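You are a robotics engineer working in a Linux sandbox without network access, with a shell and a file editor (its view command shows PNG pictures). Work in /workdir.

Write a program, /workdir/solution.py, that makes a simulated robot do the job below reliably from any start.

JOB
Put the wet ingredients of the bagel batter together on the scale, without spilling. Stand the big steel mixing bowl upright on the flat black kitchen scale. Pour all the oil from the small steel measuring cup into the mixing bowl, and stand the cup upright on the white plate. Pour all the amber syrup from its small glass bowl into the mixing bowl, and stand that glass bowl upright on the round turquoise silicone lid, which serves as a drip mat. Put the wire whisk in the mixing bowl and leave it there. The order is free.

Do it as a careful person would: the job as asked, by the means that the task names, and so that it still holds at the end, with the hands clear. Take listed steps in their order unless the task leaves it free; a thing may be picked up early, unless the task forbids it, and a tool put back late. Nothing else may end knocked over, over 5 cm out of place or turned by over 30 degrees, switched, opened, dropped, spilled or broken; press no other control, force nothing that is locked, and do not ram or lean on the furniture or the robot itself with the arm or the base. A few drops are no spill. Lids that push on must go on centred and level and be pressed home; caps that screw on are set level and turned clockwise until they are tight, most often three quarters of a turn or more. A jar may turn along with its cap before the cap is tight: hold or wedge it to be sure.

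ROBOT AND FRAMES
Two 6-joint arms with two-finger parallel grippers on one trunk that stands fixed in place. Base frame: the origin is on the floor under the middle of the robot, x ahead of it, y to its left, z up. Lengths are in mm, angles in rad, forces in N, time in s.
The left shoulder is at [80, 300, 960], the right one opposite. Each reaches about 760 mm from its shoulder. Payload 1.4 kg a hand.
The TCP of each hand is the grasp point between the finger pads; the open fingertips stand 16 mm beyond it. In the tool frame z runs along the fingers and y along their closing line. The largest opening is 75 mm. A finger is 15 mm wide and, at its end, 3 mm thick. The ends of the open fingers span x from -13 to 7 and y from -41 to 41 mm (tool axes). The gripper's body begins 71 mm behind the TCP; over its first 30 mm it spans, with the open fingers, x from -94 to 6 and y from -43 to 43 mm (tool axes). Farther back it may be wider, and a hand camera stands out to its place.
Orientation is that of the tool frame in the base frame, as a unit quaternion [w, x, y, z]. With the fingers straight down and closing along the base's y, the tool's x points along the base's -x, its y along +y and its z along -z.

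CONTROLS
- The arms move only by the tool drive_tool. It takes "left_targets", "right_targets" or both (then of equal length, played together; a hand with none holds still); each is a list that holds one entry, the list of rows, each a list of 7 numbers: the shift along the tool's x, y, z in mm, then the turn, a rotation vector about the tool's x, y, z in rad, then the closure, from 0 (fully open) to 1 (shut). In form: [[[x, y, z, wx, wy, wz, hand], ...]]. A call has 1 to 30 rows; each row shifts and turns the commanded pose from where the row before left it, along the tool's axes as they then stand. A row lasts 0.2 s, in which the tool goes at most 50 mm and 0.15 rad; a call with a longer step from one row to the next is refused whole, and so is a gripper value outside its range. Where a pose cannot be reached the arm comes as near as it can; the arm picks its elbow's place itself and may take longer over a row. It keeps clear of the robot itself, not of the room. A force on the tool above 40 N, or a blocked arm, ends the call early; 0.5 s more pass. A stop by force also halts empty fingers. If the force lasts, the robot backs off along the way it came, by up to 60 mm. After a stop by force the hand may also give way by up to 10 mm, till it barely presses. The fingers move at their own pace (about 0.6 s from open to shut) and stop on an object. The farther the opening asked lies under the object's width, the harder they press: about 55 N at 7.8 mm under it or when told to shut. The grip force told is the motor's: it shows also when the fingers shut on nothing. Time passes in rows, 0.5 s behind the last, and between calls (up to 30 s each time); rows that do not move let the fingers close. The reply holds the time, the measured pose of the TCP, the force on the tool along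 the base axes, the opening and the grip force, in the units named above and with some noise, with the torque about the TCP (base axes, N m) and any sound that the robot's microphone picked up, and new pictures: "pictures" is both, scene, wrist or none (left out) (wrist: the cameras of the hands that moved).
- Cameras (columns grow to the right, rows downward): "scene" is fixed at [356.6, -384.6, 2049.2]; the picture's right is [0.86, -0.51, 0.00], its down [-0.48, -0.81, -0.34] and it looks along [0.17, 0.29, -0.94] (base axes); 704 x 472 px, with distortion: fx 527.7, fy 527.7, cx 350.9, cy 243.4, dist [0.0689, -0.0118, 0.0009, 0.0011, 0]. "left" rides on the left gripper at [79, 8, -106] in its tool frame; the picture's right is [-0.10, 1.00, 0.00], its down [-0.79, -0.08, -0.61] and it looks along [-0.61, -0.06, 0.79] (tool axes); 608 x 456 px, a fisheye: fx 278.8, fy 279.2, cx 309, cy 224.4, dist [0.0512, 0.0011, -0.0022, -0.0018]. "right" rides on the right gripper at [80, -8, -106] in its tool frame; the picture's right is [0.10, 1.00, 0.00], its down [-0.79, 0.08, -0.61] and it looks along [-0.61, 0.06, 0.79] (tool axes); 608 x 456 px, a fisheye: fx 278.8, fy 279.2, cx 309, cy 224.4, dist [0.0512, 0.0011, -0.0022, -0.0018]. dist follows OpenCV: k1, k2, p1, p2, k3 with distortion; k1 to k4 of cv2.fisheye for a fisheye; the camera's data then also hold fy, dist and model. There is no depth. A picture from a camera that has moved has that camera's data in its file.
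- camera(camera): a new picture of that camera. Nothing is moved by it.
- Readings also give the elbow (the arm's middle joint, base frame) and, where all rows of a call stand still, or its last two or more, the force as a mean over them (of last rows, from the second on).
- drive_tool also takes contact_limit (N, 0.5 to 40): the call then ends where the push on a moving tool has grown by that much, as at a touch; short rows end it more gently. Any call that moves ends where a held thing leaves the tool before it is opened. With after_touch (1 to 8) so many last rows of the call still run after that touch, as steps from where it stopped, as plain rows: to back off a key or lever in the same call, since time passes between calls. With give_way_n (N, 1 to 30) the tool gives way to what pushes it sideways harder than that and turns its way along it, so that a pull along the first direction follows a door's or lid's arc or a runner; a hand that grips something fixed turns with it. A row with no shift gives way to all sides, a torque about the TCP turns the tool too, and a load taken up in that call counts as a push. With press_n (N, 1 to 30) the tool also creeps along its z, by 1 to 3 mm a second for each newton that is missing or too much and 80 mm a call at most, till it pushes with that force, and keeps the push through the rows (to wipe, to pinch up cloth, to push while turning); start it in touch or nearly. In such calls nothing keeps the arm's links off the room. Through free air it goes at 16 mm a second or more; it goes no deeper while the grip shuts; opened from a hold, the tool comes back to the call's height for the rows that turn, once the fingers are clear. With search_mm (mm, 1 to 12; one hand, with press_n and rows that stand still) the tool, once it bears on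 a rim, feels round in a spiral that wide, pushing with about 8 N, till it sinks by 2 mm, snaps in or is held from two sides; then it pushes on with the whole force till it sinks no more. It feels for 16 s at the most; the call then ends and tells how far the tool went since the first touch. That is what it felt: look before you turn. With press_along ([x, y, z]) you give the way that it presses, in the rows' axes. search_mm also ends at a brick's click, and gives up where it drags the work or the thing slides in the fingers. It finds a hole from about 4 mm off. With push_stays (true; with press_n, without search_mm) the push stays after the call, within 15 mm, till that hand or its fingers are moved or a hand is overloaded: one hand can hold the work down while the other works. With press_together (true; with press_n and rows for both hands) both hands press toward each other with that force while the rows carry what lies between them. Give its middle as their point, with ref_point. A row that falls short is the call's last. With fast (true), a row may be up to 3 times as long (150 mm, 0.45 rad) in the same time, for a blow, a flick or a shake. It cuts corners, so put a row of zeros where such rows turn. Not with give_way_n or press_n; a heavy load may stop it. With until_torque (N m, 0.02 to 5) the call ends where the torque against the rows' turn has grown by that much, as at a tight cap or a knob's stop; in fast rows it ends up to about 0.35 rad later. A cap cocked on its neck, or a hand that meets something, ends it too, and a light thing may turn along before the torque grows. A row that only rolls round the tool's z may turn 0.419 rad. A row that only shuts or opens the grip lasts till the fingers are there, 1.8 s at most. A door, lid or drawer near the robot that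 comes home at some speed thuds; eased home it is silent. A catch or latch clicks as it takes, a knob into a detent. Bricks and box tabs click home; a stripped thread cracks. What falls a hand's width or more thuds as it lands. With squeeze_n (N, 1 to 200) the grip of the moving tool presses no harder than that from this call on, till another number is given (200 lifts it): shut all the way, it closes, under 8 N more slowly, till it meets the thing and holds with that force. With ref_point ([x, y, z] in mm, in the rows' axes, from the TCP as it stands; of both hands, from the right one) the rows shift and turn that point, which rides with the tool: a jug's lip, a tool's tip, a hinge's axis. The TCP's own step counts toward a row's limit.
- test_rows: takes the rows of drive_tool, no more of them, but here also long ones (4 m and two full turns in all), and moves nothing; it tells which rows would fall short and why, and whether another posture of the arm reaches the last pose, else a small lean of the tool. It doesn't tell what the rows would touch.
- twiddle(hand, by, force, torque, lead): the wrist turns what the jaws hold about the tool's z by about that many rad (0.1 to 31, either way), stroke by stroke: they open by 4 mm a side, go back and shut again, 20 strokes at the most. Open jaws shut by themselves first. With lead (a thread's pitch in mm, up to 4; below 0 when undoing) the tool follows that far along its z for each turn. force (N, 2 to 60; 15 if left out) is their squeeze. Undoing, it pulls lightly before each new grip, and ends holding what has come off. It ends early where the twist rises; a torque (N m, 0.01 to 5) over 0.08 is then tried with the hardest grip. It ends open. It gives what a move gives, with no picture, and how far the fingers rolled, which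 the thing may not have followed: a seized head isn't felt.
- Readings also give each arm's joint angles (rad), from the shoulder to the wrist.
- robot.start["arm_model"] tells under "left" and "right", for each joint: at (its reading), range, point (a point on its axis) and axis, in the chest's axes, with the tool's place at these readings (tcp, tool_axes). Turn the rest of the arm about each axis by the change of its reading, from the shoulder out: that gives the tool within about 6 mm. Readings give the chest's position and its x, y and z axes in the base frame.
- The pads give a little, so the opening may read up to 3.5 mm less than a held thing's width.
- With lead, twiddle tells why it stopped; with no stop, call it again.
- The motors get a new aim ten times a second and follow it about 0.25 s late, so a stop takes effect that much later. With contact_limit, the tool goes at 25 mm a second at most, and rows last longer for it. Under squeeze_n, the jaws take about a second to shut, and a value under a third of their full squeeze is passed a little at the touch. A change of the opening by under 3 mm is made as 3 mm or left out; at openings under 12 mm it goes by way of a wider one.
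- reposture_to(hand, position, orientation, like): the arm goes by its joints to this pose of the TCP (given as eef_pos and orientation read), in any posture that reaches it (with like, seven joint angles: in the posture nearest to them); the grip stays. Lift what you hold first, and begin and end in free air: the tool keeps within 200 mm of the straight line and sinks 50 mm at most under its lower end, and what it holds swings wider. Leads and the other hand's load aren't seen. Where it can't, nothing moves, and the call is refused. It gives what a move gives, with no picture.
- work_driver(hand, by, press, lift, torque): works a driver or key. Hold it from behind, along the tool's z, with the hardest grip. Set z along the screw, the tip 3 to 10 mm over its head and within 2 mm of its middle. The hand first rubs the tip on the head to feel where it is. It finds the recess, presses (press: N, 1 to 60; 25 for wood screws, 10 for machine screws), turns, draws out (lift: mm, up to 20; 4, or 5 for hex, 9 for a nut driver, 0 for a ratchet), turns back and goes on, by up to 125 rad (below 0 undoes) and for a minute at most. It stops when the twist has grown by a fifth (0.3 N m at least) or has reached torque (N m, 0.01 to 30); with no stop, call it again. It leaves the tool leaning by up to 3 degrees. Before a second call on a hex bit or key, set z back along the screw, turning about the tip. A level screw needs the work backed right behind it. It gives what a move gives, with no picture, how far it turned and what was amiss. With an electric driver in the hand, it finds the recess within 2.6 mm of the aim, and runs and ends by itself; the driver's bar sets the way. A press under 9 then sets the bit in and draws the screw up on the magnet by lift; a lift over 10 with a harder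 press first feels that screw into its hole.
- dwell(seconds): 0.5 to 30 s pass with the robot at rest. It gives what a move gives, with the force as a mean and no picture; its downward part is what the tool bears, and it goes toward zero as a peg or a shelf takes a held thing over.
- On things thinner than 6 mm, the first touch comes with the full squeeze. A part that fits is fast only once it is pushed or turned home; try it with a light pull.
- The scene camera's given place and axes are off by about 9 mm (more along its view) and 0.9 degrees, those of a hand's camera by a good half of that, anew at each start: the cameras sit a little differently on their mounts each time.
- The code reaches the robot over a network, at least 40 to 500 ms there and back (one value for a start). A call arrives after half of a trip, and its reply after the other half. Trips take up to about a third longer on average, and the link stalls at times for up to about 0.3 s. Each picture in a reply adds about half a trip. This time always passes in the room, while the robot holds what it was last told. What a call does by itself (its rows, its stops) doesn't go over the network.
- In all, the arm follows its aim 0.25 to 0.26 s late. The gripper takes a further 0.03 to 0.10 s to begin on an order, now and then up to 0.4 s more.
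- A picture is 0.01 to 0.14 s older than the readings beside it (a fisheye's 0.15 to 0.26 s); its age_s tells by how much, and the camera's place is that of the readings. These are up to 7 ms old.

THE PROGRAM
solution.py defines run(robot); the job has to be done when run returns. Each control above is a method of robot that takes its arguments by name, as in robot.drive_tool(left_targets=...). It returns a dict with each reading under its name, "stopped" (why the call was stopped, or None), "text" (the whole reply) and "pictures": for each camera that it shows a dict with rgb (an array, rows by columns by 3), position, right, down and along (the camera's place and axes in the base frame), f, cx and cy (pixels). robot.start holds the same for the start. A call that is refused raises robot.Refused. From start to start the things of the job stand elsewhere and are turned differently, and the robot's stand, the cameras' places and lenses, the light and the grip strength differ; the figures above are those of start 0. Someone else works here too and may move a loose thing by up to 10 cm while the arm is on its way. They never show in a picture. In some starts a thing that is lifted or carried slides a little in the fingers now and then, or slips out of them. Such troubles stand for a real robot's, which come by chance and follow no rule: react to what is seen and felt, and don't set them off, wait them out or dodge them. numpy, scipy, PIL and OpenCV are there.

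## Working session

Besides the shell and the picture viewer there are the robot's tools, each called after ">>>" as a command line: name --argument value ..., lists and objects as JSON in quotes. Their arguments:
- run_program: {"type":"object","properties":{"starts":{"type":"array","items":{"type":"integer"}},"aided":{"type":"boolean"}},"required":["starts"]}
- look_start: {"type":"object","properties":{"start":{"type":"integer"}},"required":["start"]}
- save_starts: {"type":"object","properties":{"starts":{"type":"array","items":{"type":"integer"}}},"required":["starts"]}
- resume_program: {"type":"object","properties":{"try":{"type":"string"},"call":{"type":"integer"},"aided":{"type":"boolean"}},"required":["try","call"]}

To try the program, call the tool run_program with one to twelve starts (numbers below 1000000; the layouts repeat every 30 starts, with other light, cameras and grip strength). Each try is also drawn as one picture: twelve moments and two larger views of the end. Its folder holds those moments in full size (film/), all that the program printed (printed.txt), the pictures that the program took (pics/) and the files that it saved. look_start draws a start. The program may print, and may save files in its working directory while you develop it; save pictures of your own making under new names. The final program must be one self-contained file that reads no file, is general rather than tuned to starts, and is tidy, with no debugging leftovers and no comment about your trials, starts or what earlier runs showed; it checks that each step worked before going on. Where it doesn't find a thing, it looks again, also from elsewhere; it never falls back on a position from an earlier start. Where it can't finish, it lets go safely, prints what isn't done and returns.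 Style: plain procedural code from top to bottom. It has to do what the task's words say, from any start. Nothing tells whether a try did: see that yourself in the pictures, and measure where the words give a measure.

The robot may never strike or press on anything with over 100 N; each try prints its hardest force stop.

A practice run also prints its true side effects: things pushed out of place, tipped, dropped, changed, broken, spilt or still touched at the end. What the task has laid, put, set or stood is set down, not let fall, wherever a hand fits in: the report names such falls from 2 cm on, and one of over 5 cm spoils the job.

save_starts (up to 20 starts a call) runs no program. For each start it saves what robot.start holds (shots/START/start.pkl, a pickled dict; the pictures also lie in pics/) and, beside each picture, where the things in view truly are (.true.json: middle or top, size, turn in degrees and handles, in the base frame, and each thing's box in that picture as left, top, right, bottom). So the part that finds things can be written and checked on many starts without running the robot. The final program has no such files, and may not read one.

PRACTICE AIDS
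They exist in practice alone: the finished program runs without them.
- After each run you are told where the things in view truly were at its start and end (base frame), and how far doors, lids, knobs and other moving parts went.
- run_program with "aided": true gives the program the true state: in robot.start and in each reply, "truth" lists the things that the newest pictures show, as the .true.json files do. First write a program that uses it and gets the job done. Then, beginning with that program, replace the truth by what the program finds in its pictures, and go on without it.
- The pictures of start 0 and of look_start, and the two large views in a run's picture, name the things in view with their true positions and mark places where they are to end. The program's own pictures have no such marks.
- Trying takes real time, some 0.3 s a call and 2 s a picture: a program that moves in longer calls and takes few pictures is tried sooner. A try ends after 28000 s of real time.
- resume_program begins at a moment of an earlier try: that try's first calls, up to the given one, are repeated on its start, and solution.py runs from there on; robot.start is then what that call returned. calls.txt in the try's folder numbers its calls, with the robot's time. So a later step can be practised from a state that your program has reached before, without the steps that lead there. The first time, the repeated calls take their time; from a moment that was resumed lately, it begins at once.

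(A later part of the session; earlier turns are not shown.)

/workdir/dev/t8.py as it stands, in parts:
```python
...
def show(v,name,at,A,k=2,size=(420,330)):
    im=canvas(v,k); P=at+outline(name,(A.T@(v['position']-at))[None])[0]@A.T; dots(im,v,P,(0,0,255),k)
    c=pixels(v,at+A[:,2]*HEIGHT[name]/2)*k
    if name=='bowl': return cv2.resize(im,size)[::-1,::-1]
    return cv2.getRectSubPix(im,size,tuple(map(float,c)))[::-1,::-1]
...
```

>>> run_program --starts '[1,10,24,26,9,11]' --aided true

```text
start 1: the program ran to its end; ended at 586 s after 230 calls; force stops 0; side effects: none; picture: runs/016_start1/film.png
truly, at the start (base frame, mm): steel mixing bowl middle [485.0, -458.0, 972.0], turned -5.0 degrees; kitchen scale pan top [628.0, -160.0, 928.0], turned -90.0 degrees; measuring cup middle [732.0, 60.0, 936.0], turned 0.0 degrees; side plate middle [506.0, 142.0, 920.0], turned -172.0 degrees; glass syrup bowl middle [796.0, -257.0, 935.0], turned -153.0 degrees; silicone cup lid middle [734.0, -445.0, 920.0], turned -4.0 degrees; whisk middle [440.0, -150.0, 937.0], turned 90.0 degrees; baking unit top drawer middle [609.0, 150.0, 723.0], slid to 0.0 (shut 0.0, open 380.0); bowl cupboard drawer middle [609.0, -475.0, 734.0], slid to 0.0 (shut 0.0, open 380.0)
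truly, at the end (base frame, mm): steel mixing bowl middle [632.0, -162.0, 990.0], turned 61.0 degrees; kitchen scale pan top [628.0, -160.0, 928.0], turned -90.0 degrees; measuring cup middle [552.0, 142.0, 942.0], turned 6.0 degrees; side plate middle [506.0, 142.0, 920.0], turned -172.0 degrees; glass syrup bowl middle [729.0, -444.0, 955.0], turned -156.0 degrees; silicone cup lid middle [736.0, -445.0, 920.0], turned -4.0 degrees; whisk middle [587.0, -131.0, 1024.0], turned -36.0 degrees
truly, parts that move: baking unit top drawer slides from 0 (shut) to 380 (open) mm: 0 at the start, 0 to 0 on the way, 0 at the end; bowl cupboard drawer slides from 0 (shut) to 380 (open) mm: 0 at the start, 0 to 0 on the way, 0 at the end; kitchen scale tare button slides from 0 (shut) to 2 (open) mm: -0 at the start, -0 to -0 on the way, -0 at the end
[400] Setback: there is no safe way to pour from the cup
[404] Setback: there is no safe way to pour from the cup
[586] All four steps are done.

start 10: the program ran to its end; ended at 728 s after 259 calls; force stops 0; side effects: none; picture: runs/016_start10/film.png
truly, at the start (base frame, mm): steel mixing bowl middle [510.0, -420.0, 972.0], turned -90.0 degrees; kitchen scale pan top [628.0, -160.0, 928.0], turned -90.0 degrees; measuring cup middle [732.0, 60.0, 936.0], turned 0.0 degrees; side plate middle [458.0, 202.0, 920.0], turned -83.0 degrees; glass syrup bowl middle [808.0, -283.0, 935.0], turned -8.0 degrees; silicone cup lid middle [713.0, -436.0, 920.0], turned 94.0 degrees; whisk middle [440.0, -150.0, 937.0], turned 90.0 degrees; baking unit top drawer middle [609.0, 150.0, 723.0], slid to 0.0 (shut 0.0, open 380.0); bowl cupboard drawer middle [609.0, -475.0, 734.0], slid to 0.0 (shut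 0.0, open 380.0)
truly, at the end (base frame, mm): steel mixing bowl middle [620.0, -133.0, 990.0], turned -90.0 degrees; measuring cup middle [504.0, 202.0, 942.0], turned 1.0 degrees; side plate middle [458.0, 202.0, 920.0], turned -83.0 degrees; glass syrup bowl middle [718.0, -442.0, 955.0], turned -24.0 degrees; silicone cup lid middle [713.0, -436.0, 920.0], turned 94.0 degrees; whisk middle [579.0, -98.0, 1025.0], turned -37.0 degrees
truly, parts that move: baking unit top drawer slides from 0 (shut) to 380 (open) mm: 0 at the start, 0 to 0 on the way, 0 at the end; bowl cupboard drawer slides from 0 (shut) to 380 (open) mm: 0 at the start, 0 to 0 on the way, 0 at the end; kitchen scale tare button slides from 0 (shut) to 2 (open) mm: -0 at the start, -0 to -0 on the way, -0 at the end
[84] Setback: the fingers did not get down around the glass
[238] Setback: the lid does not show where it was
[260] Setback: the lid does not show where it was
[281] Setback: the lid does not show where it was
[728] All four steps are done.

start 24: the program ran to its end; ended at 810 s after 305 calls; force stops 0; side effects: none; picture: runs/016_start24/film.png
truly, at the start (base frame, mm): steel mixing bowl middle [510.0, -320.0, 972.0], turned -90.0 degrees; kitchen scale pan top [628.0, -60.0, 928.0], turned -90.0 degrees; measuring cup middle [732.0, 160.0, 936.0], turned 0.0 degrees; side plate middle [510.0, 292.0, 920.0], turned 19.0 degrees; glass syrup bowl middle [791.0, -147.0, 935.0], turned -30.0 degrees; silicone cup lid middle [720.0, -350.0, 920.0], turned -90.0 degrees; whisk middle [440.0, -50.0, 937.0], turned 90.0 degrees; baking unit top drawer middle [609.0, 250.0, 723.0], slid to 0.0 (shut 0.0, open 380.0)
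truly, at the end (base frame, mm): steel mixing bowl middle [618.0, -49.0, 990.0], turned -94.0 degrees; kitchen scale pan top [628.0, -60.0, 928.0], turned -90.0 degrees; measuring cup middle [556.0, 296.0, 942.0], turned -3.0 degrees; side plate middle [510.0, 292.0, 920.0], turned 19.0 degrees; glass syrup bowl middle [715.0, -343.0, 955.0], turned -31.0 degrees; silicone cup lid middle [722.0, -350.0, 920.0], turned -89.0 degrees; whisk middle [416.0, 11.0, 937.0], turned 90.0 degrees
truly, parts that move: baking unit top drawer slides from 0 (shut) to 380 (open) mm: 0 at the start, 0 to 0 on the way, 0 at the end; kitchen scale tare button slides from 0 (shut) to 2 (open) mm: -0 at the start, -0 to -0 on the way, -0 at the end; blender dial turns from 0 (shut) to 240 (open) degrees: 0 at the start, 0 to 0 on the way, 0 at the end; blender pulse button slides from 0 (shut) to 3 (open) mm: -0 at the start, -0 to -0 on the way, -0 at the end; bowl cupboard drawer slides from 0 (shut) to 380 (open) mm: 0 at the start, 0 to 0 on the way, 0 at the end
[168] Setback: the lid does not show where it was
[354] Setback: the fingers missed the glass
[604] Setback: the whisk does not show where it was
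[650] Setback: the whisk has been moved
[718] Setback: the whisk does not show where it was
[764] Setback: the whisk does not show where it was
[810] Not done: put the whisk in the mixing bowl

start 26: the program ran to its end; ended at 457 s after 163 calls; force stops 0; side effects: none; picture: runs/016_start26/film.png
truly, at the start (base frame, mm): steel mixing bowl middle [492.0, -509.0, 972.0], turned -174.0 degrees; kitchen scale pan top [628.0, -160.0, 928.0], turned -90.0 degrees; measuring cup middle [732.0, 60.0, 936.0], turned 0.0 degrees; side plate middle [504.0, 192.0, 920.0], turned -166.0 degrees; glass syrup bowl middle [786.0, -263.0, 935.0], turned 16.0 degrees; silicone cup lid middle [719.0, -502.0, 920.0], turned -96.0 degrees; whisk middle [440.0, -150.0, 937.0], turned 90.0 degrees; baking unit top drawer middle [609.0, 150.0, 723.0], slid to 0.0 (shut 0.0, open 380.0); bowl cupboard drawer middle [609.0, -475.0, 734.0], slid to 0.0 (shut 0.0, open 380.0)
truly, at the end (base frame, mm): steel mixing bowl middle [622.0, -152.0, 990.0], turned -112.0 degrees; kitchen scale pan top [628.0, -160.0, 928.0], turned -90.0 degrees; measuring cup middle [537.0, 216.0, 942.0], turned 38.0 degrees; side plate middle [504.0, 192.0, 920.0], turned -166.0 degrees; glass syrup bowl middle [718.0, -503.0, 955.0], turned -11.0 degrees; silicone cup lid middle [720.0, -502.0, 920.0], turned -96.0 degrees; whisk middle [598.0, -202.0, 1023.0], turned 64.0 degrees
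truly, parts that move: baking unit top drawer slides from 0 (shut) to 380 (open) mm: 0 at the start, 0 to 0 on the way, 0 at the end; bowl cupboard drawer slides from 0 (shut) to 380 (open) mm: 0 at the start, 0 to 0 on the way, 0 at the end; kitchen scale tare button slides from 0 (shut) to 2 (open) mm: -0 at the start, -0 to -0 on the way, -0 at the end
[456] All four steps are done.

start 9: the program ran to its end; ended at 613 s after 192 calls; force stops 0; side effects: syrup bowl tipped; spilled 9 ml or g; something was spilt; picture: runs/016_start9/film.png
truly, at the start (base frame, mm): steel mixing bowl middle [510.0, -220.0, 972.0], turned -90.0 degrees; kitchen scale pan top [628.0, 40.0, 928.0], turned -90.0 degrees; measuring cup middle [732.0, 260.0, 936.0], turned 0.0 degrees; side plate middle [497.0, 361.0, 920.0], turned -176.0 degrees; glass syrup bowl middle [799.0, -87.0, 935.0], turned 68.0 degrees; silicone cup lid middle [723.0, -293.0, 920.0], turned -178.0 degrees; whisk middle [440.0, 50.0, 937.0], turned 90.0 degrees; baking unit top drawer middle [609.0, 350.0, 723.0], slid to 0.0 (shut 0.0, open 380.0); bowl cupboard drawer middle [609.0, -275.0, 734.0], slid to 0.0 (shut 0.0, open 380.0); kitchen scale tare button middle [524.0, -15.0, 929.0], slid to -0.0 (shut 0.0, open 2.0); kitchen scale middle [610.0, 40.0, 919.0], turned -90.0 degrees
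truly, at the end (base frame, mm): steel mixing bowl middle [642.0, 49.0, 990.0], turned -43.0 degrees; kitchen scale pan top [628.0, 40.0, 928.0], turned -90.0 degrees; measuring cup middle [501.0, 323.0, 942.0], turned -89.0 degrees; side plate middle [497.0, 361.0, 920.0], turned -176.0 degrees; glass syrup bowl middle [794.0, -102.0, 942.0], turned 77.0 degrees; silicone cup lid middle [723.0, -293.0, 920.0], turned -178.0 degrees; whisk middle [590.0, 66.0, 1024.0], turned -22.0 degrees
truly, parts that move: baking unit top drawer slides from 0 (shut) to 380 (open) mm: 0 at the start, 0 to 0 on the way, 0 at the end; bowl cupboard drawer slides from 0 (shut) to 380 (open) mm: 0 at the start, 0 to 0 on the way, 0 at the end; kitchen scale tare button slides from 0 (shut) to 2 (open) mm: -0 at the start, -0 to -0 on the way, -0 at the end
[171] Setback: the fingers missed the glass
[225] Setback: the glass does not show where it was
[276] Setback: the glass does not show where it was
[326] Setback: the glass does not show where it was
[612] Not done: pour the syrup and stand its bowl on the lid

start 11: the program ran to its end; ended at 432 s after 171 calls; force stops 0; side effects: none; picture: runs/016_start11/film.png
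truly, at the start (base frame, mm): steel mixing bowl middle [510.0, -320.0, 972.0], turned -90.0 degrees; kitchen scale pan top [628.0, -60.0, 928.0], turned -90.0 degrees; measuring cup middle [732.0, 160.0, 936.0], turned 0.0 degrees; side plate middle [507.0, 274.0, 920.0], turned 69.0 degrees; glass syrup bowl middle [796.0, -171.0, 935.0], turned 33.0 degrees; silicone cup lid middle [712.0, -359.0, 920.0], turned 92.0 degrees; whisk middle [440.0, -50.0, 937.0], turned 90.0 degrees; baking unit top drawer middle [609.0, 250.0, 723.0], slid to 0.0 (shut 0.0, open 380.0)
truly, at the end (base frame, mm): steel mixing bowl middle [645.0, -74.0, 990.0], turned -92.0 degrees; kitchen scale pan top [628.0, -60.0, 928.0], turned -90.0 degrees; measuring cup middle [546.0, 238.0, 942.0], turned -36.0 degrees; side plate middle [507.0, 274.0, 920.0], turned 69.0 degrees; glass syrup bowl middle [712.0, -363.0, 955.0], turned 39.0 degrees; silicone cup lid middle [713.0, -359.0, 920.0], turned 92.0 degrees; whisk middle [604.0, -39.0, 1025.0], turned -37.0 degrees
truly, parts that move: baking unit top drawer slides from 0 (shut) to 380 (open) mm: 0 at the start, 0 to 0 on the way, 0 at the end; kitchen scale tare button slides from 0 (shut) to 2 (open) mm: -0 at the start, -0 to -0 on the way, -0 at the end; bowl cupboard drawer slides from 0 (shut) to 380 (open) mm: 0 at the start, 0 to 0 on the way, 0 at the end
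[432] All four steps are done.
```

```bash
cd /workdir; cat > dev/show.sh <<'EOF'
#!/bin/bash
# show.sh RUN START [from] [to]
cut -c1-185 /workdir/runs/$(printf %03d $1)_start$2/dbg.txt | awk -v a=${3:-0} -v b=${4:-9999} '/^\[/{t=substr($0,2,index($0,"]")-2)+0} t>=a&&t<=b' | awk '/CHECK/{c=1;next} /find/{if(c||/NONE/)print; c=0; next} / rim /{next} {print}' | grep -v "PARK\|mount" | sed "s/'foot_top_z'//; s/err before/eb/"
EOF
chmod +x dev/show.sh; dev/show.sh 16 9 0 230; echo; dev/show.sh 16 24 0 430
```

```text
[ 20.6] GRIP glass 31.3 right 1 [70. 30. 33. 11.]
[ 20.6] GRIP glass 114.9 right 1 [33. 40. 46. -1.]
[ 20.6] TAKE bowl call 11
[ 20.6] GRIP bowl 0.0 right -1 [-84.  33.  -0.   0.]
[ 60.5]   find radi bowl match 0.78 edge 0.65 at [ 497. -203.  910.] err [-13.  17.   0.] moved [ 1. -1.  0.]
[ 62.5]   sight bowl 0.55 shift [ 16. -16.   0.] skew [ 0.1  2.4 -1.1] sag 1.0 err [1. 1. 0.]
[ 72.8]   settle 1 calls, off [ 0.3 -1.8  3. ] 0.7 deg
[ 72.8]   find radi bowl match 0.71 edge 0.66 at [ 513. -220.  910.] err [3. 0. 0.] moved [ 2. -1.  0.]
[ 78.7]   settle 3 calls, off [-0.4 -0.9 -1.5] 0.6 deg
[ 84.8]   lower 4 calls, left -0.4 lag 0.7
[ 90.2] PUT right call 27
[ 90.2]   hold bowl 0.54 width 12.8 change [ 16. -32.  -3.] [-0. -0. -0.] eb [ -1.  17. -26.] after [ -6. -18. -28.] tilt 3->3 {'yaw': -90.0, 'tilt': 10, : [968.0, 1
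[ 99.8]   settle 1 calls, off [-1.3  0.9  0. ] 0.5 deg
[ 99.8]   hold bowl 0.56 width 12.8 change [-8. 26. -6.] [-0.  0.  0.] eb [ 18. -13. -19.] after [ -7.   0. -20.] tilt 3->3 {'yaw': -40.0, 'tilt': 13, : [949.0, 1143
[103.2]   settle 1 calls, off [-1.8  1.7  0.4] 0.3 deg
[110.7]   lower 5 calls, left -1.5 lag -32.6
[110.7] LET_GO right call 38
[122.7]   ** TRUE MOVE bowl [ 37. -11. -56.] to [642.  50. 928.] {'yaw': -42.0, 'tilt': 0, : [928.0, 1053.0]}
[122.7] TAKE glass call 43
[122.7] GRIP glass 46.5 right 1 [62. 29. 38. 20.]
[145.4]   find radi glass match 0.94 edge 0.70 at [801. -89. 910.] err [ 2. -2.  0.] moved [0. 0. 0.]
[147.7]   sight glass 0.63 shift [-9.  4.  0.] skew [ 1.7 -1.  -0.4] sag 7.5 err [-7.  2.  0.]
[155.4]   settle 0 calls, off [-0.3 -3.  -2.2] 0.5 deg
[155.4]   find radi glass match 0.93 edge 0.72 at [792. -84. 910.] err [-7.  3.  0.] moved [0. 1. 0.]
[157.6]   sight glass 0.43 shift [ 7. -3.  0.] skew [ 2.2 -0.5 -0.3] sag 8.4 err [-0. -2.  0.]
[162.6]   settle 2 calls, off [-0.3  1.2  0. ] 0.3 deg
[166.5]   lower 2 calls, left 0.8 lag 9.7
[168.6] LET_GO right call 55
[170.9] PRINT Setback: the fingers missed the glass
[180.6]   ** TRUE MOVE glass [ -5. -15.   7.] to [ 794. -102.  917.] {'yaw': 77.0, 'tilt': 58, : [887.0, 997.0]}
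[180.6]   find radi glass match 0.45 NONE
[180.6] LOOK_FROM_HANDS glass call 60
[204.5] TAKE glass call 64
[204.5] GRIP glass 8.0 right 1 [66. 35. 18.  6.]
[223.3]   find radi glass match 0.41 NONE
[225.2] PRINT Setback: the glass does not show where it was

[ 17.7] GRIP glass 50.4 right 1 [73. 27. 24. 24.]
[ 17.7] GRIP glass 26.3 right 1 [69. 30. 17. 14.]
[ 17.7] TAKE glass call 11
[ 17.7] GRIP glass 26.3 right 1 [69. 30. 17. 14.]
[ 49.4]   find radi glass match 0.98 edge 0.73 at [ 779. -149.  910.] err [-12.  -2.   0.] moved [-0. -0.  0.]
[ 51.1]   sight glass 0.58 shift [9. 3. 0.] skew [-0.7 -0.9 -0.6] sag -2.0 err [-2.  1.  0.]
[ 59.5]   settle 2 calls, off [ 0.4  0.6 -3.5] 0.2 deg
[ 59.5]   find radi glass match 0.34 NONE
[ 60.9]   sight glass 0.44 shift [ 4. -2.  0.] skew [-0.8 -0.7 -0.1] sag -2.9 err [ 2. -1.  0.]
[ 66.6]   settle 3 calls, off [-0.1  0.6  0.4] 0.4 deg
[ 71.2]   lower 3 calls, left -3.4 lag 1.2
[ 78.6] POUR right call 28
[ 79.5]   hold glass 0.45 width 4.4 change [3. 1. 2.] [-0.  1.  0.] eb [ 2. -1.  1.] after [ 2.  0. -2.] tilt 1->2 {'yaw': -2.0, 'tilt': 3, : [967.0, 1022.0]}
[ 88.8]   settle 0 calls, off [-4.3  1.1 -2. ] 1.1 deg
[ 88.8]   find radi bowl match 0.80 edge 0.65 at [ 511. -317.  910.] err [1. 3. 0.] moved [1. 1. 0.]
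[135.8] PUT right call 38
[144.9]   find radi lid match 1.00 edge 0.54 at [ 718. -349.  910.] err [-2.  1.  0.] moved [0. 0. 0.]
[146.5]   sight lid 0.56 shift [12. -9.  0.] skew [-1.3 -2.7 -1. ] sag -5.2 err [10. -9.  0.]
[148.1]   hold glass 0.48 width 2.5 change [-7. -2.  9.] [ -0. -15.  -3.] eb [ 4. 10.  3.] after [12.  2.  3.] tilt 19->23 {'yaw': -30.0, 'tilt': 23, : [1015.0, 1107
[165.9]   settle 9 calls, off [-13.3   1.  -29.8] 5.8 deg
[165.9]   ** TRUE MOVE bowl [-22.   8.  13.] to [ 488. -312.  922.] {'yaw': -94.0, 'tilt': 20, : [869.0, 1101.0]}
[165.9]   find radi lid match 0.65 NONE
[167.5] PRINT Setback: the lid does not show where it was
[167.5] PUT right call 56
[167.5]   find radi lid match 0.65 NONE
[175.2]   ** TRUE MOVE bowl [-23.   9. -13.] to [ 465. -303.  910.] {'yaw': -92.0, 'tilt': 0, : [910.0, 1035.0]}
[175.2]   find radi lid match 1.00 edge 0.56 at [ 730. -359.  910.] err [10. -9.  0.] moved [-0. -0.  0.]
[176.8]   sight lid 0.56 shift [-3. -1.  0.] skew [-1.2 -3.  -1.5] sag -3.7 err [  7. -10.   0.]
[178.3]   hold glass 0.43 width 2.5 change [ 0. -2. -1.] [ 0. -1. -0.] eb [14.  5.  4.] after [13.  4.  3.] tilt 30->30 {'yaw': -38.0, 'tilt': 30, : [1018.0, 1120.0]
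[192.1]   settle 6 calls, off [ 0.3 -1.5  0.9] 0.2 deg
[192.1]   ** TRUE MOVE bowl [10. -4.  2.] to [ 475. -307.  912.] {'yaw': -91.0, 'tilt': 2, : [907.0, 1040.0]}
[192.1]   find radi lid match 0.46 NONE
[193.4]   sight lid 0.56 shift [0. 2. 0.] skew [-1.3 -3.1 -1.3] sag -9.0 err [ 7. -7.  0.]
[194.9]   hold glass 0.46 width 2.5 change [ 0. -0. -2.] [-0. -0. -0.] eb [ 5. -2.  8.] after [ 3. -1.  8.] tilt 18->18 {'yaw': -18.0, 'tilt': 16, : [949.0, 1029.0]}
[202.8]   settle 5 calls, off [ 2.2  0.4 -1.3] 0.5 deg
[207.7]   lower 3 calls, left 18.0 lag 31.0
[207.7] LET_GO right call 79
[217.5]   ** TRUE MOVE bowl [ 4. -1. -2.] to [ 479. -308.  910.] {'yaw': -91.0, 'tilt': 0, : [910.0, 1035.0]}
[217.5]   ** TRUE MOVE glass [ 22.  -1. -36.] to [ 761. -370.  928.] {'yaw': -24.0, 'tilt': 6, : [923.0, 983.0]}
[217.5] GRIP glass 4.1 right 1 [58. 27. 12. -1.]
[217.5] TAKE bowl call 84
[217.5] GRIP bowl 0.0 right 1 [40. 33.  0.  0.]
[238.2]   find radi bowl match 0.76 edge 0.69 at [ 490. -312.  910.] err [11. -4.  0.] moved [1. 0. 0.]
[239.8]   sight bowl 0.58 shift [-10.  10.   0.] skew [-1.5 -0.2 -1.3] sag 1.0 err [0. 6. 0.]
[250.0]   settle 1 calls, off [ 0.2  0.4 -0.6] 0.2 deg
[250.0]   find radi bowl match 0.72 edge 0.70 at [ 479. -302.  910.] err [0. 6. 0.] moved [0. 0. 0.]
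[259.3]   settle 7 calls, off [-0.2 -0.7  0. ] 0.1 deg
[265.8]   lower 5 calls, left -0.9 lag 3.5
[270.9] PUT right call 105
[270.9]   hold bowl 0.68 width 6.2 change [-2.  5.  7.] [-0.  0.  0.] eb [-5. -2.  1.] after [1. 3. 1.] tilt 3->3 {'yaw': -94.0, 'tilt': 4, : [958.0, 1105.0]}
[280.6]   settle 2 calls, off [1.9 1.3 0.4] 0.1 deg
[280.6]   hold bowl 0.65 width 6.2 change [-4. -1.  5.] [ 0. -0.  0.] eb [ 5.  4. -0.] after [12.  3. -0.] tilt 4->4 {'yaw': -94.0, 'tilt': 3, : [958.0, 1096.0]}
[286.4]   settle 4 calls, off [-1.8  0.3  0.6] 0.2 deg
[291.9]   lower 4 calls, left 9.6 lag -24.6
[291.9] LET_GO right call 119
[301.7]   ** TRUE MOVE bowl [ -7.   1. -37.] to [618. -49. 928.] {'yaw': -94.0, 'tilt': 0, : [928.0, 1053.0]}
[301.7] TAKE glass call 124
[301.7] GRIP glass 2.3 right 1 [62. 29.  8. -3.]
[319.5]   find radi glass match 0.00 edge 0.76 at [ 761. -369.  930.] err [-0.  1.  2.] moved [0. 0. 0.]
[321.5]   sight glass 0.58 shift [ 8. -1.  0.] skew [-4.7 -0.5 -2.2] sag 3.8 err [ 8. -1.  2.]
[331.5]   settle 2 calls, off [-0.8 -0.2  3.8] 0.1 deg
[331.5]   find radi glass match 0.00 edge 0.75 at [ 768. -370.  930.] err [ 7. -0.  2.] moved [-0.  0.  0.]
[333.5]   sight glass 0.36 shift [ 5. 15.  0.] skew [-5.7 -0.9 -0.4] sag 3.9 err [13. 14.  2.]
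[342.9]   settle 6 calls, off [-1.7  0.6 -0.2] 0.1 deg
[350.6]   lower 6 calls, left 7.0 lag 21.0
[352.6] LET_GO right call 146
[354.4] PRINT Setback: the fingers missed the glass
[362.3] TAKE glass call 151
[362.3] GRIP glass 4.5 right 1 [56. 27. 13. -2.]
[378.5]   find radi glass match 0.00 edge 0.76 at [ 774. -356.  930.] err [13. 14.  2.] moved [ 0. -0.  0.]
[380.5]   sight glass 0.57 shift [ -6. -15.   0.] skew [-5.3 -0.8 -2.7] sag 3.6 err [ 7. -0.  2.]
[391.4]   settle 3 calls, off [ 1.5  1.6 -0.5] 0.3 deg
[391.4]   find radi glass match 0.00 edge 0.75 at [ 768. -370.  930.] err [ 7. -0.  2.] moved [-0.  0.  0.]
[393.6]   sight glass 0.38 shift [0. 0. 0.] skew [-6.  -1.8 -2.2] sag -3.4 err [ 7. -0.  2.]
[406.6]   settle 9 calls, off [ 0.  -0.1 -4.2] 0.2 deg
[410.6]   lower 3 calls, left 0.7 lag -0.4
[416.1] PUT right call 175
[416.1]   find radi lid match 0.59 NONE
[420.1]   find radi lid match 0.99 edge 0.50 at [ 726. -348.  910.] err [4. 2. 0.] moved [-1.  2.  0.]
[421.5]   sight lid 0.55 shift [-3.  9.  0.] skew [-3.9  0.6 -3.6] sag -7.1 err [1. 9. 0.]
[422.9]   hold glass 0.46 width 4.1 change [2. 4. 3.] [-1.  1.  2.] eb [-7.  4. 10.] after [-4.  8.  7.] tilt 19->20 {'yaw': 2.0, 'tilt': 19, : [965.0, 1050.0]}
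```

```bash
cd /workdir; dev/show.sh 16 24 560 900;  dev/show.sh 16 10 0 330 | grep -v settle
```

```text
[560.1]   sight plate 0.49 shift [ 3. -3.  0.] skew [ 0.1 -1.4  0.2] sag -0.5 err [4. 1. 0.]
[561.4]   hold cup 0.50 width 4.4 change [-2.  0.  1.] [ 0.  0. -0.] eb [  8.  -3. -14.] after [ 10.  -2. -13.] tilt 5->5 {'yaw': -4.0, 'tilt': 11, : [954.0, 1038.0]
[563.9]   settle 1 calls, off [-0.5  2.   0.6] 0.3 deg
[569.1]   lower 4 calls, left 7.2 lag 8.0
[569.1] LET_GO left call 239
[577.9]   ** TRUE MOVE cup [  9.  -1. -54.] to [513. 298. 916.] {'yaw': -3.0, 'tilt': 0, : [916.0, 968.0]}
[577.9] TAKE whisk call 244
[577.9] GRIP whisk 11.5 right -1 [ -0.   0. -10.  -4.]
[598.2]   handle 0.66 shift [ 2. -2.] err [6. 3.]
[603.3]   settle 1 calls, off [-0.5 -1.5 -0.6] 0.4 deg
[603.3]   ** TRUE MOVE whisk [-24.  61.   0.] to [416.  11. 929.] {'yaw': 90.0, 'tilt': 0, : [910.0, 963.0]}
[604.2]   handle 0.44 shift [ 40. -66.] err [-12. -85.]
[604.2] PRINT Setback: the whisk does not show where it was
[612.1] TAKE whisk call 254
[612.1] GRIP whisk 12.5 right 1 [-12.  -0.  47. -25.]
[635.2]   handle 0.64 shift [-11.  -1.] err [-11.   1.]
[640.3]   settle 1 calls, off [ 1.6 -2.6 -2.3] 0.3 deg
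[641.2]   handle 0.59 shift [ 8. -2.] err [-4. -0.]
[644.9]   settle 2 calls, off [ 0.9  0.3 -1.3] 0.8 deg
[648.6]   lower 2 calls, left 22.5 lag 14.7
[649.5]   handle 0.43 shift [ 124. -155.] err [ 121. -155.]
[649.5] PRINT Setback: the whisk has been moved
[658.9]   find radi whisk match 0.54 NONE
[658.9] LOOK_FROM_HANDS whisk call 269
[675.1]   find fish whisk match 0.50 NONE
[700.8] TAKE whisk call 279
[700.8] GRIP whisk 75.5 left -1 [ 26.  35. -15.   2.]
[717.7]   handle 0.36 shift [-221.  -47.] err [ 622. -367.]
[717.7] PRINT Setback: the whisk does not show where it was
[725.6]   find radi whisk match 0.46 NONE
[725.6] LOOK_FROM_HANDS whisk call 286
[752.8] TAKE whisk call 290
[752.8] GRIP whisk 44.7 left 1 [-29.  18. -16. -18.]
[763.8]   handle 0.36 shift [162.  81.] err [ 486. -393.]
[763.8] PRINT Setback: the whisk does not show where it was
[771.5]   find radi whisk match 0.47 NONE
[771.5] LOOK_FROM_HANDS whisk call 297
[786.4]   find fish whisk match 0.55 NONE
[810.3] PRINT Not done: put the whisk in the mixing bowl
[ 19.4] GRIP glass 72.2 right 1 [62. 25. 26. 21.]
[ 19.4] GRIP glass 39.3 right -1 [-53.  25.  23.  -8.]
[ 19.4] TAKE glass call 11
[ 19.4] GRIP glass 39.3 right -1 [-53.  25.  23.  -8.]
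[ 54.0]   find radi glass match 1.00 edge 0.72 at [ 807. -277.  910.] err [-1.  6.  0.] moved [1. 0. 0.]
[ 56.0]   sight glass 0.67 shift [ 2. -6.  0.] skew [ 0.3  0.7 -0.5] sag 2.6 err [ 1. -1.  0.]
[ 66.6]   find radi glass match 0.34 NONE
[ 68.2]   sight glass 0.36 shift [ 4. -1.  0.] skew [ 0.1  0.9 -0.4] sag 2.9 err [ 4. -2.  0.]
[ 84.5]   lower 3 calls, left 10.5 lag 6.3
[ 84.5] PRINT Setback: the fingers did not get down around the glass
[ 93.9] GRIP glass 99.7 right 1 [61. 23. 26. 23.]
[ 93.9] GRIP glass 53.7 right -1 [-58.  28.  28.   3.]
[ 93.9] TAKE glass call 33
[ 93.9] GRIP glass 53.7 right -1 [-58.  28.  28.   3.]
[124.0]   find radi glass match 1.00 edge 0.73 at [ 812. -285.  910.] err [ 4. -2.  0.] moved [ 0. -0.  0.]
[125.9]   sight glass 0.68 shift [-4.  2.  0.] skew [0.5 0.1 0.2] sag 2.4 err [1. 0. 0.]
[135.0]   find radi glass match 0.30 NONE
[136.7]   sight glass 0.38 shift [ 6. -2.  0.] skew [-0.   0.6  0.3] sag 1.8 err [ 7. -2.  0.]
[150.7]   lower 4 calls, left -2.9 lag 7.6
[157.5] POUR right call 51
[158.6]   hold glass 0.41 width 6.5 change [-1.  0.  4.] [ 0. -6.  2.] eb [ 0. -3.  5.] after [ 4. -2.  5.] tilt 2->4 {'yaw': -12.0, 'tilt': 5, : [949.0, 1008.0]}
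[168.4]   find radi bowl match 0.78 edge 0.70 at [ 516. -419.  910.] err [6. 1. 0.] moved [1. 2. 0.]
[215.9] PUT right call 61
[224.8]   find radi lid match 1.00 edge 0.56 at [ 719. -436.  910.] err [ 6. -0.  0.] moved [0. 0. 0.]
[226.7]   sight lid 0.58 shift [-8. -1.  0.] skew [ 0.   0.8 -0. ] sag -2.4 err [-2. -2.  0.]
[228.4]   hold glass 0.46 width 5.2 change [ 2. -0.  9.] [ 0. -5.  1.] eb [ -2. -10.  14.] after [  5. -12.   9.] tilt 24->23 {'yaw': -7.0, 'tilt': 25, : [1023.0, 11
[236.6]   find radi lid match 0.19 NONE
[238.3] PRINT Setback: the lid does not show where it was
[238.3] PUT right call 70
[238.3]   find radi lid match 0.19 NONE
[246.6]   find radi lid match 0.99 edge 0.56 at [ 711. -437.  910.] err [-2. -1.  0.] moved [-0.  0.  0.]
[248.4]   sight lid 0.60 shift [ 1. -1.  0.] skew [ 0.3  0.9 -0.7] sag -4.0 err [-1. -3.  0.]
[250.1]   hold glass 0.49 width 5.2 change [-2.  0.  6.] [-0.  1. -0.] eb [  3. -12.  10.] after [  9. -10.   8.] tilt 22->22 {'yaw': -10.0, 'tilt': 23, : [1017.0, 1
[258.3]   find radi lid match 0.18 NONE
[260.0] PRINT Setback: the lid does not show where it was
[260.0] PUT right call 79
[260.0]   find radi lid match 0.18 NONE
[268.3]   find radi lid match 0.99 edge 0.56 at [ 712. -439.  910.] err [-1. -3.  0.] moved [0. 0. 0.]
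[270.3]   sight lid 0.58 shift [-1. -0.  0.] skew [ 0.3  1.1 -0.8] sag -5.1 err [-1. -3.  0.]
[271.9]   hold glass 0.50 width 5.2 change [-1. -1.  2.] [ 0.  1. -1.] eb [  9. -12.  10.] after [ 11. -13.  10.] tilt 24->24 {'yaw': -12.0, 'tilt': 25, : [1018.0, 1
[279.4]   find radi lid match 0.16 NONE
[281.0] PRINT Setback: the lid does not show where it was
[302.4]   lower 2 calls, left 17.4 lag 13.6
[302.4] LET_GO right call 98
[313.7]   ** TRUE MOVE glass [ 42. 158. -55.] to [ 764. -277.  910.] {'yaw': -4.0, 'tilt': 0, : [910.0, 960.0]}
[313.7] GRIP glass 10.3 right 1 [83. 32. 16.  0.]
[313.7] TAKE bowl call 103
[313.7] GRIP bowl 0.0 right 1 [29. 32.  0.  0.]
```

```bash
cd /workdir; ls; ls dev src; wc -l src/*.py; ls tries 2>/dev/null | tail -20
```

```text
__pycache__
dev
old
pics
runs
shots
solution.py
src
start0
dev:
all.txt
base.py
dbg.py
e1.py
e2.py
e3.py
e4.py
e5.py
ed.py
ends.py
fake.py
fits.py
kin0.py
lib.py
m0.png
m1.png
m2.png
m3.png
m4.png
m5.png
m6.png
mk.sh
mont.py
reach.py
rect.py
show.py
show.sh
t1.py
t10.py
t11.py
t12.py
t13.py
t14.py
t15.py
t16.py
t17.py
t18.py
t19.py
t2.py
t20.py
t21.py
t22.py
t23.py
t24.py
t25.py
t26.py
t27.py
t28.py
t29.py
t3.py
t30.py
t31.py
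t32.py
t33.py
t34.py
t35.py
t36.py
t37.py
t38.py
t4.py
t5.py
t6.py
t7.py
t8.py
t9.py
whisk_views.pkl
world.py
z.png

src:
a_kin.py
b_geo.py
c_move.py
d_cam.py
e_scene.py
f_plan.py
g_job.py
  146 src/a_kin.py
  164 src/b_geo.py
  154 src/c_move.py
  202 src/d_cam.py
  157 src/e_scene.py
  180 src/f_plan.py
  312 src/g_job.py
 1315 total
```

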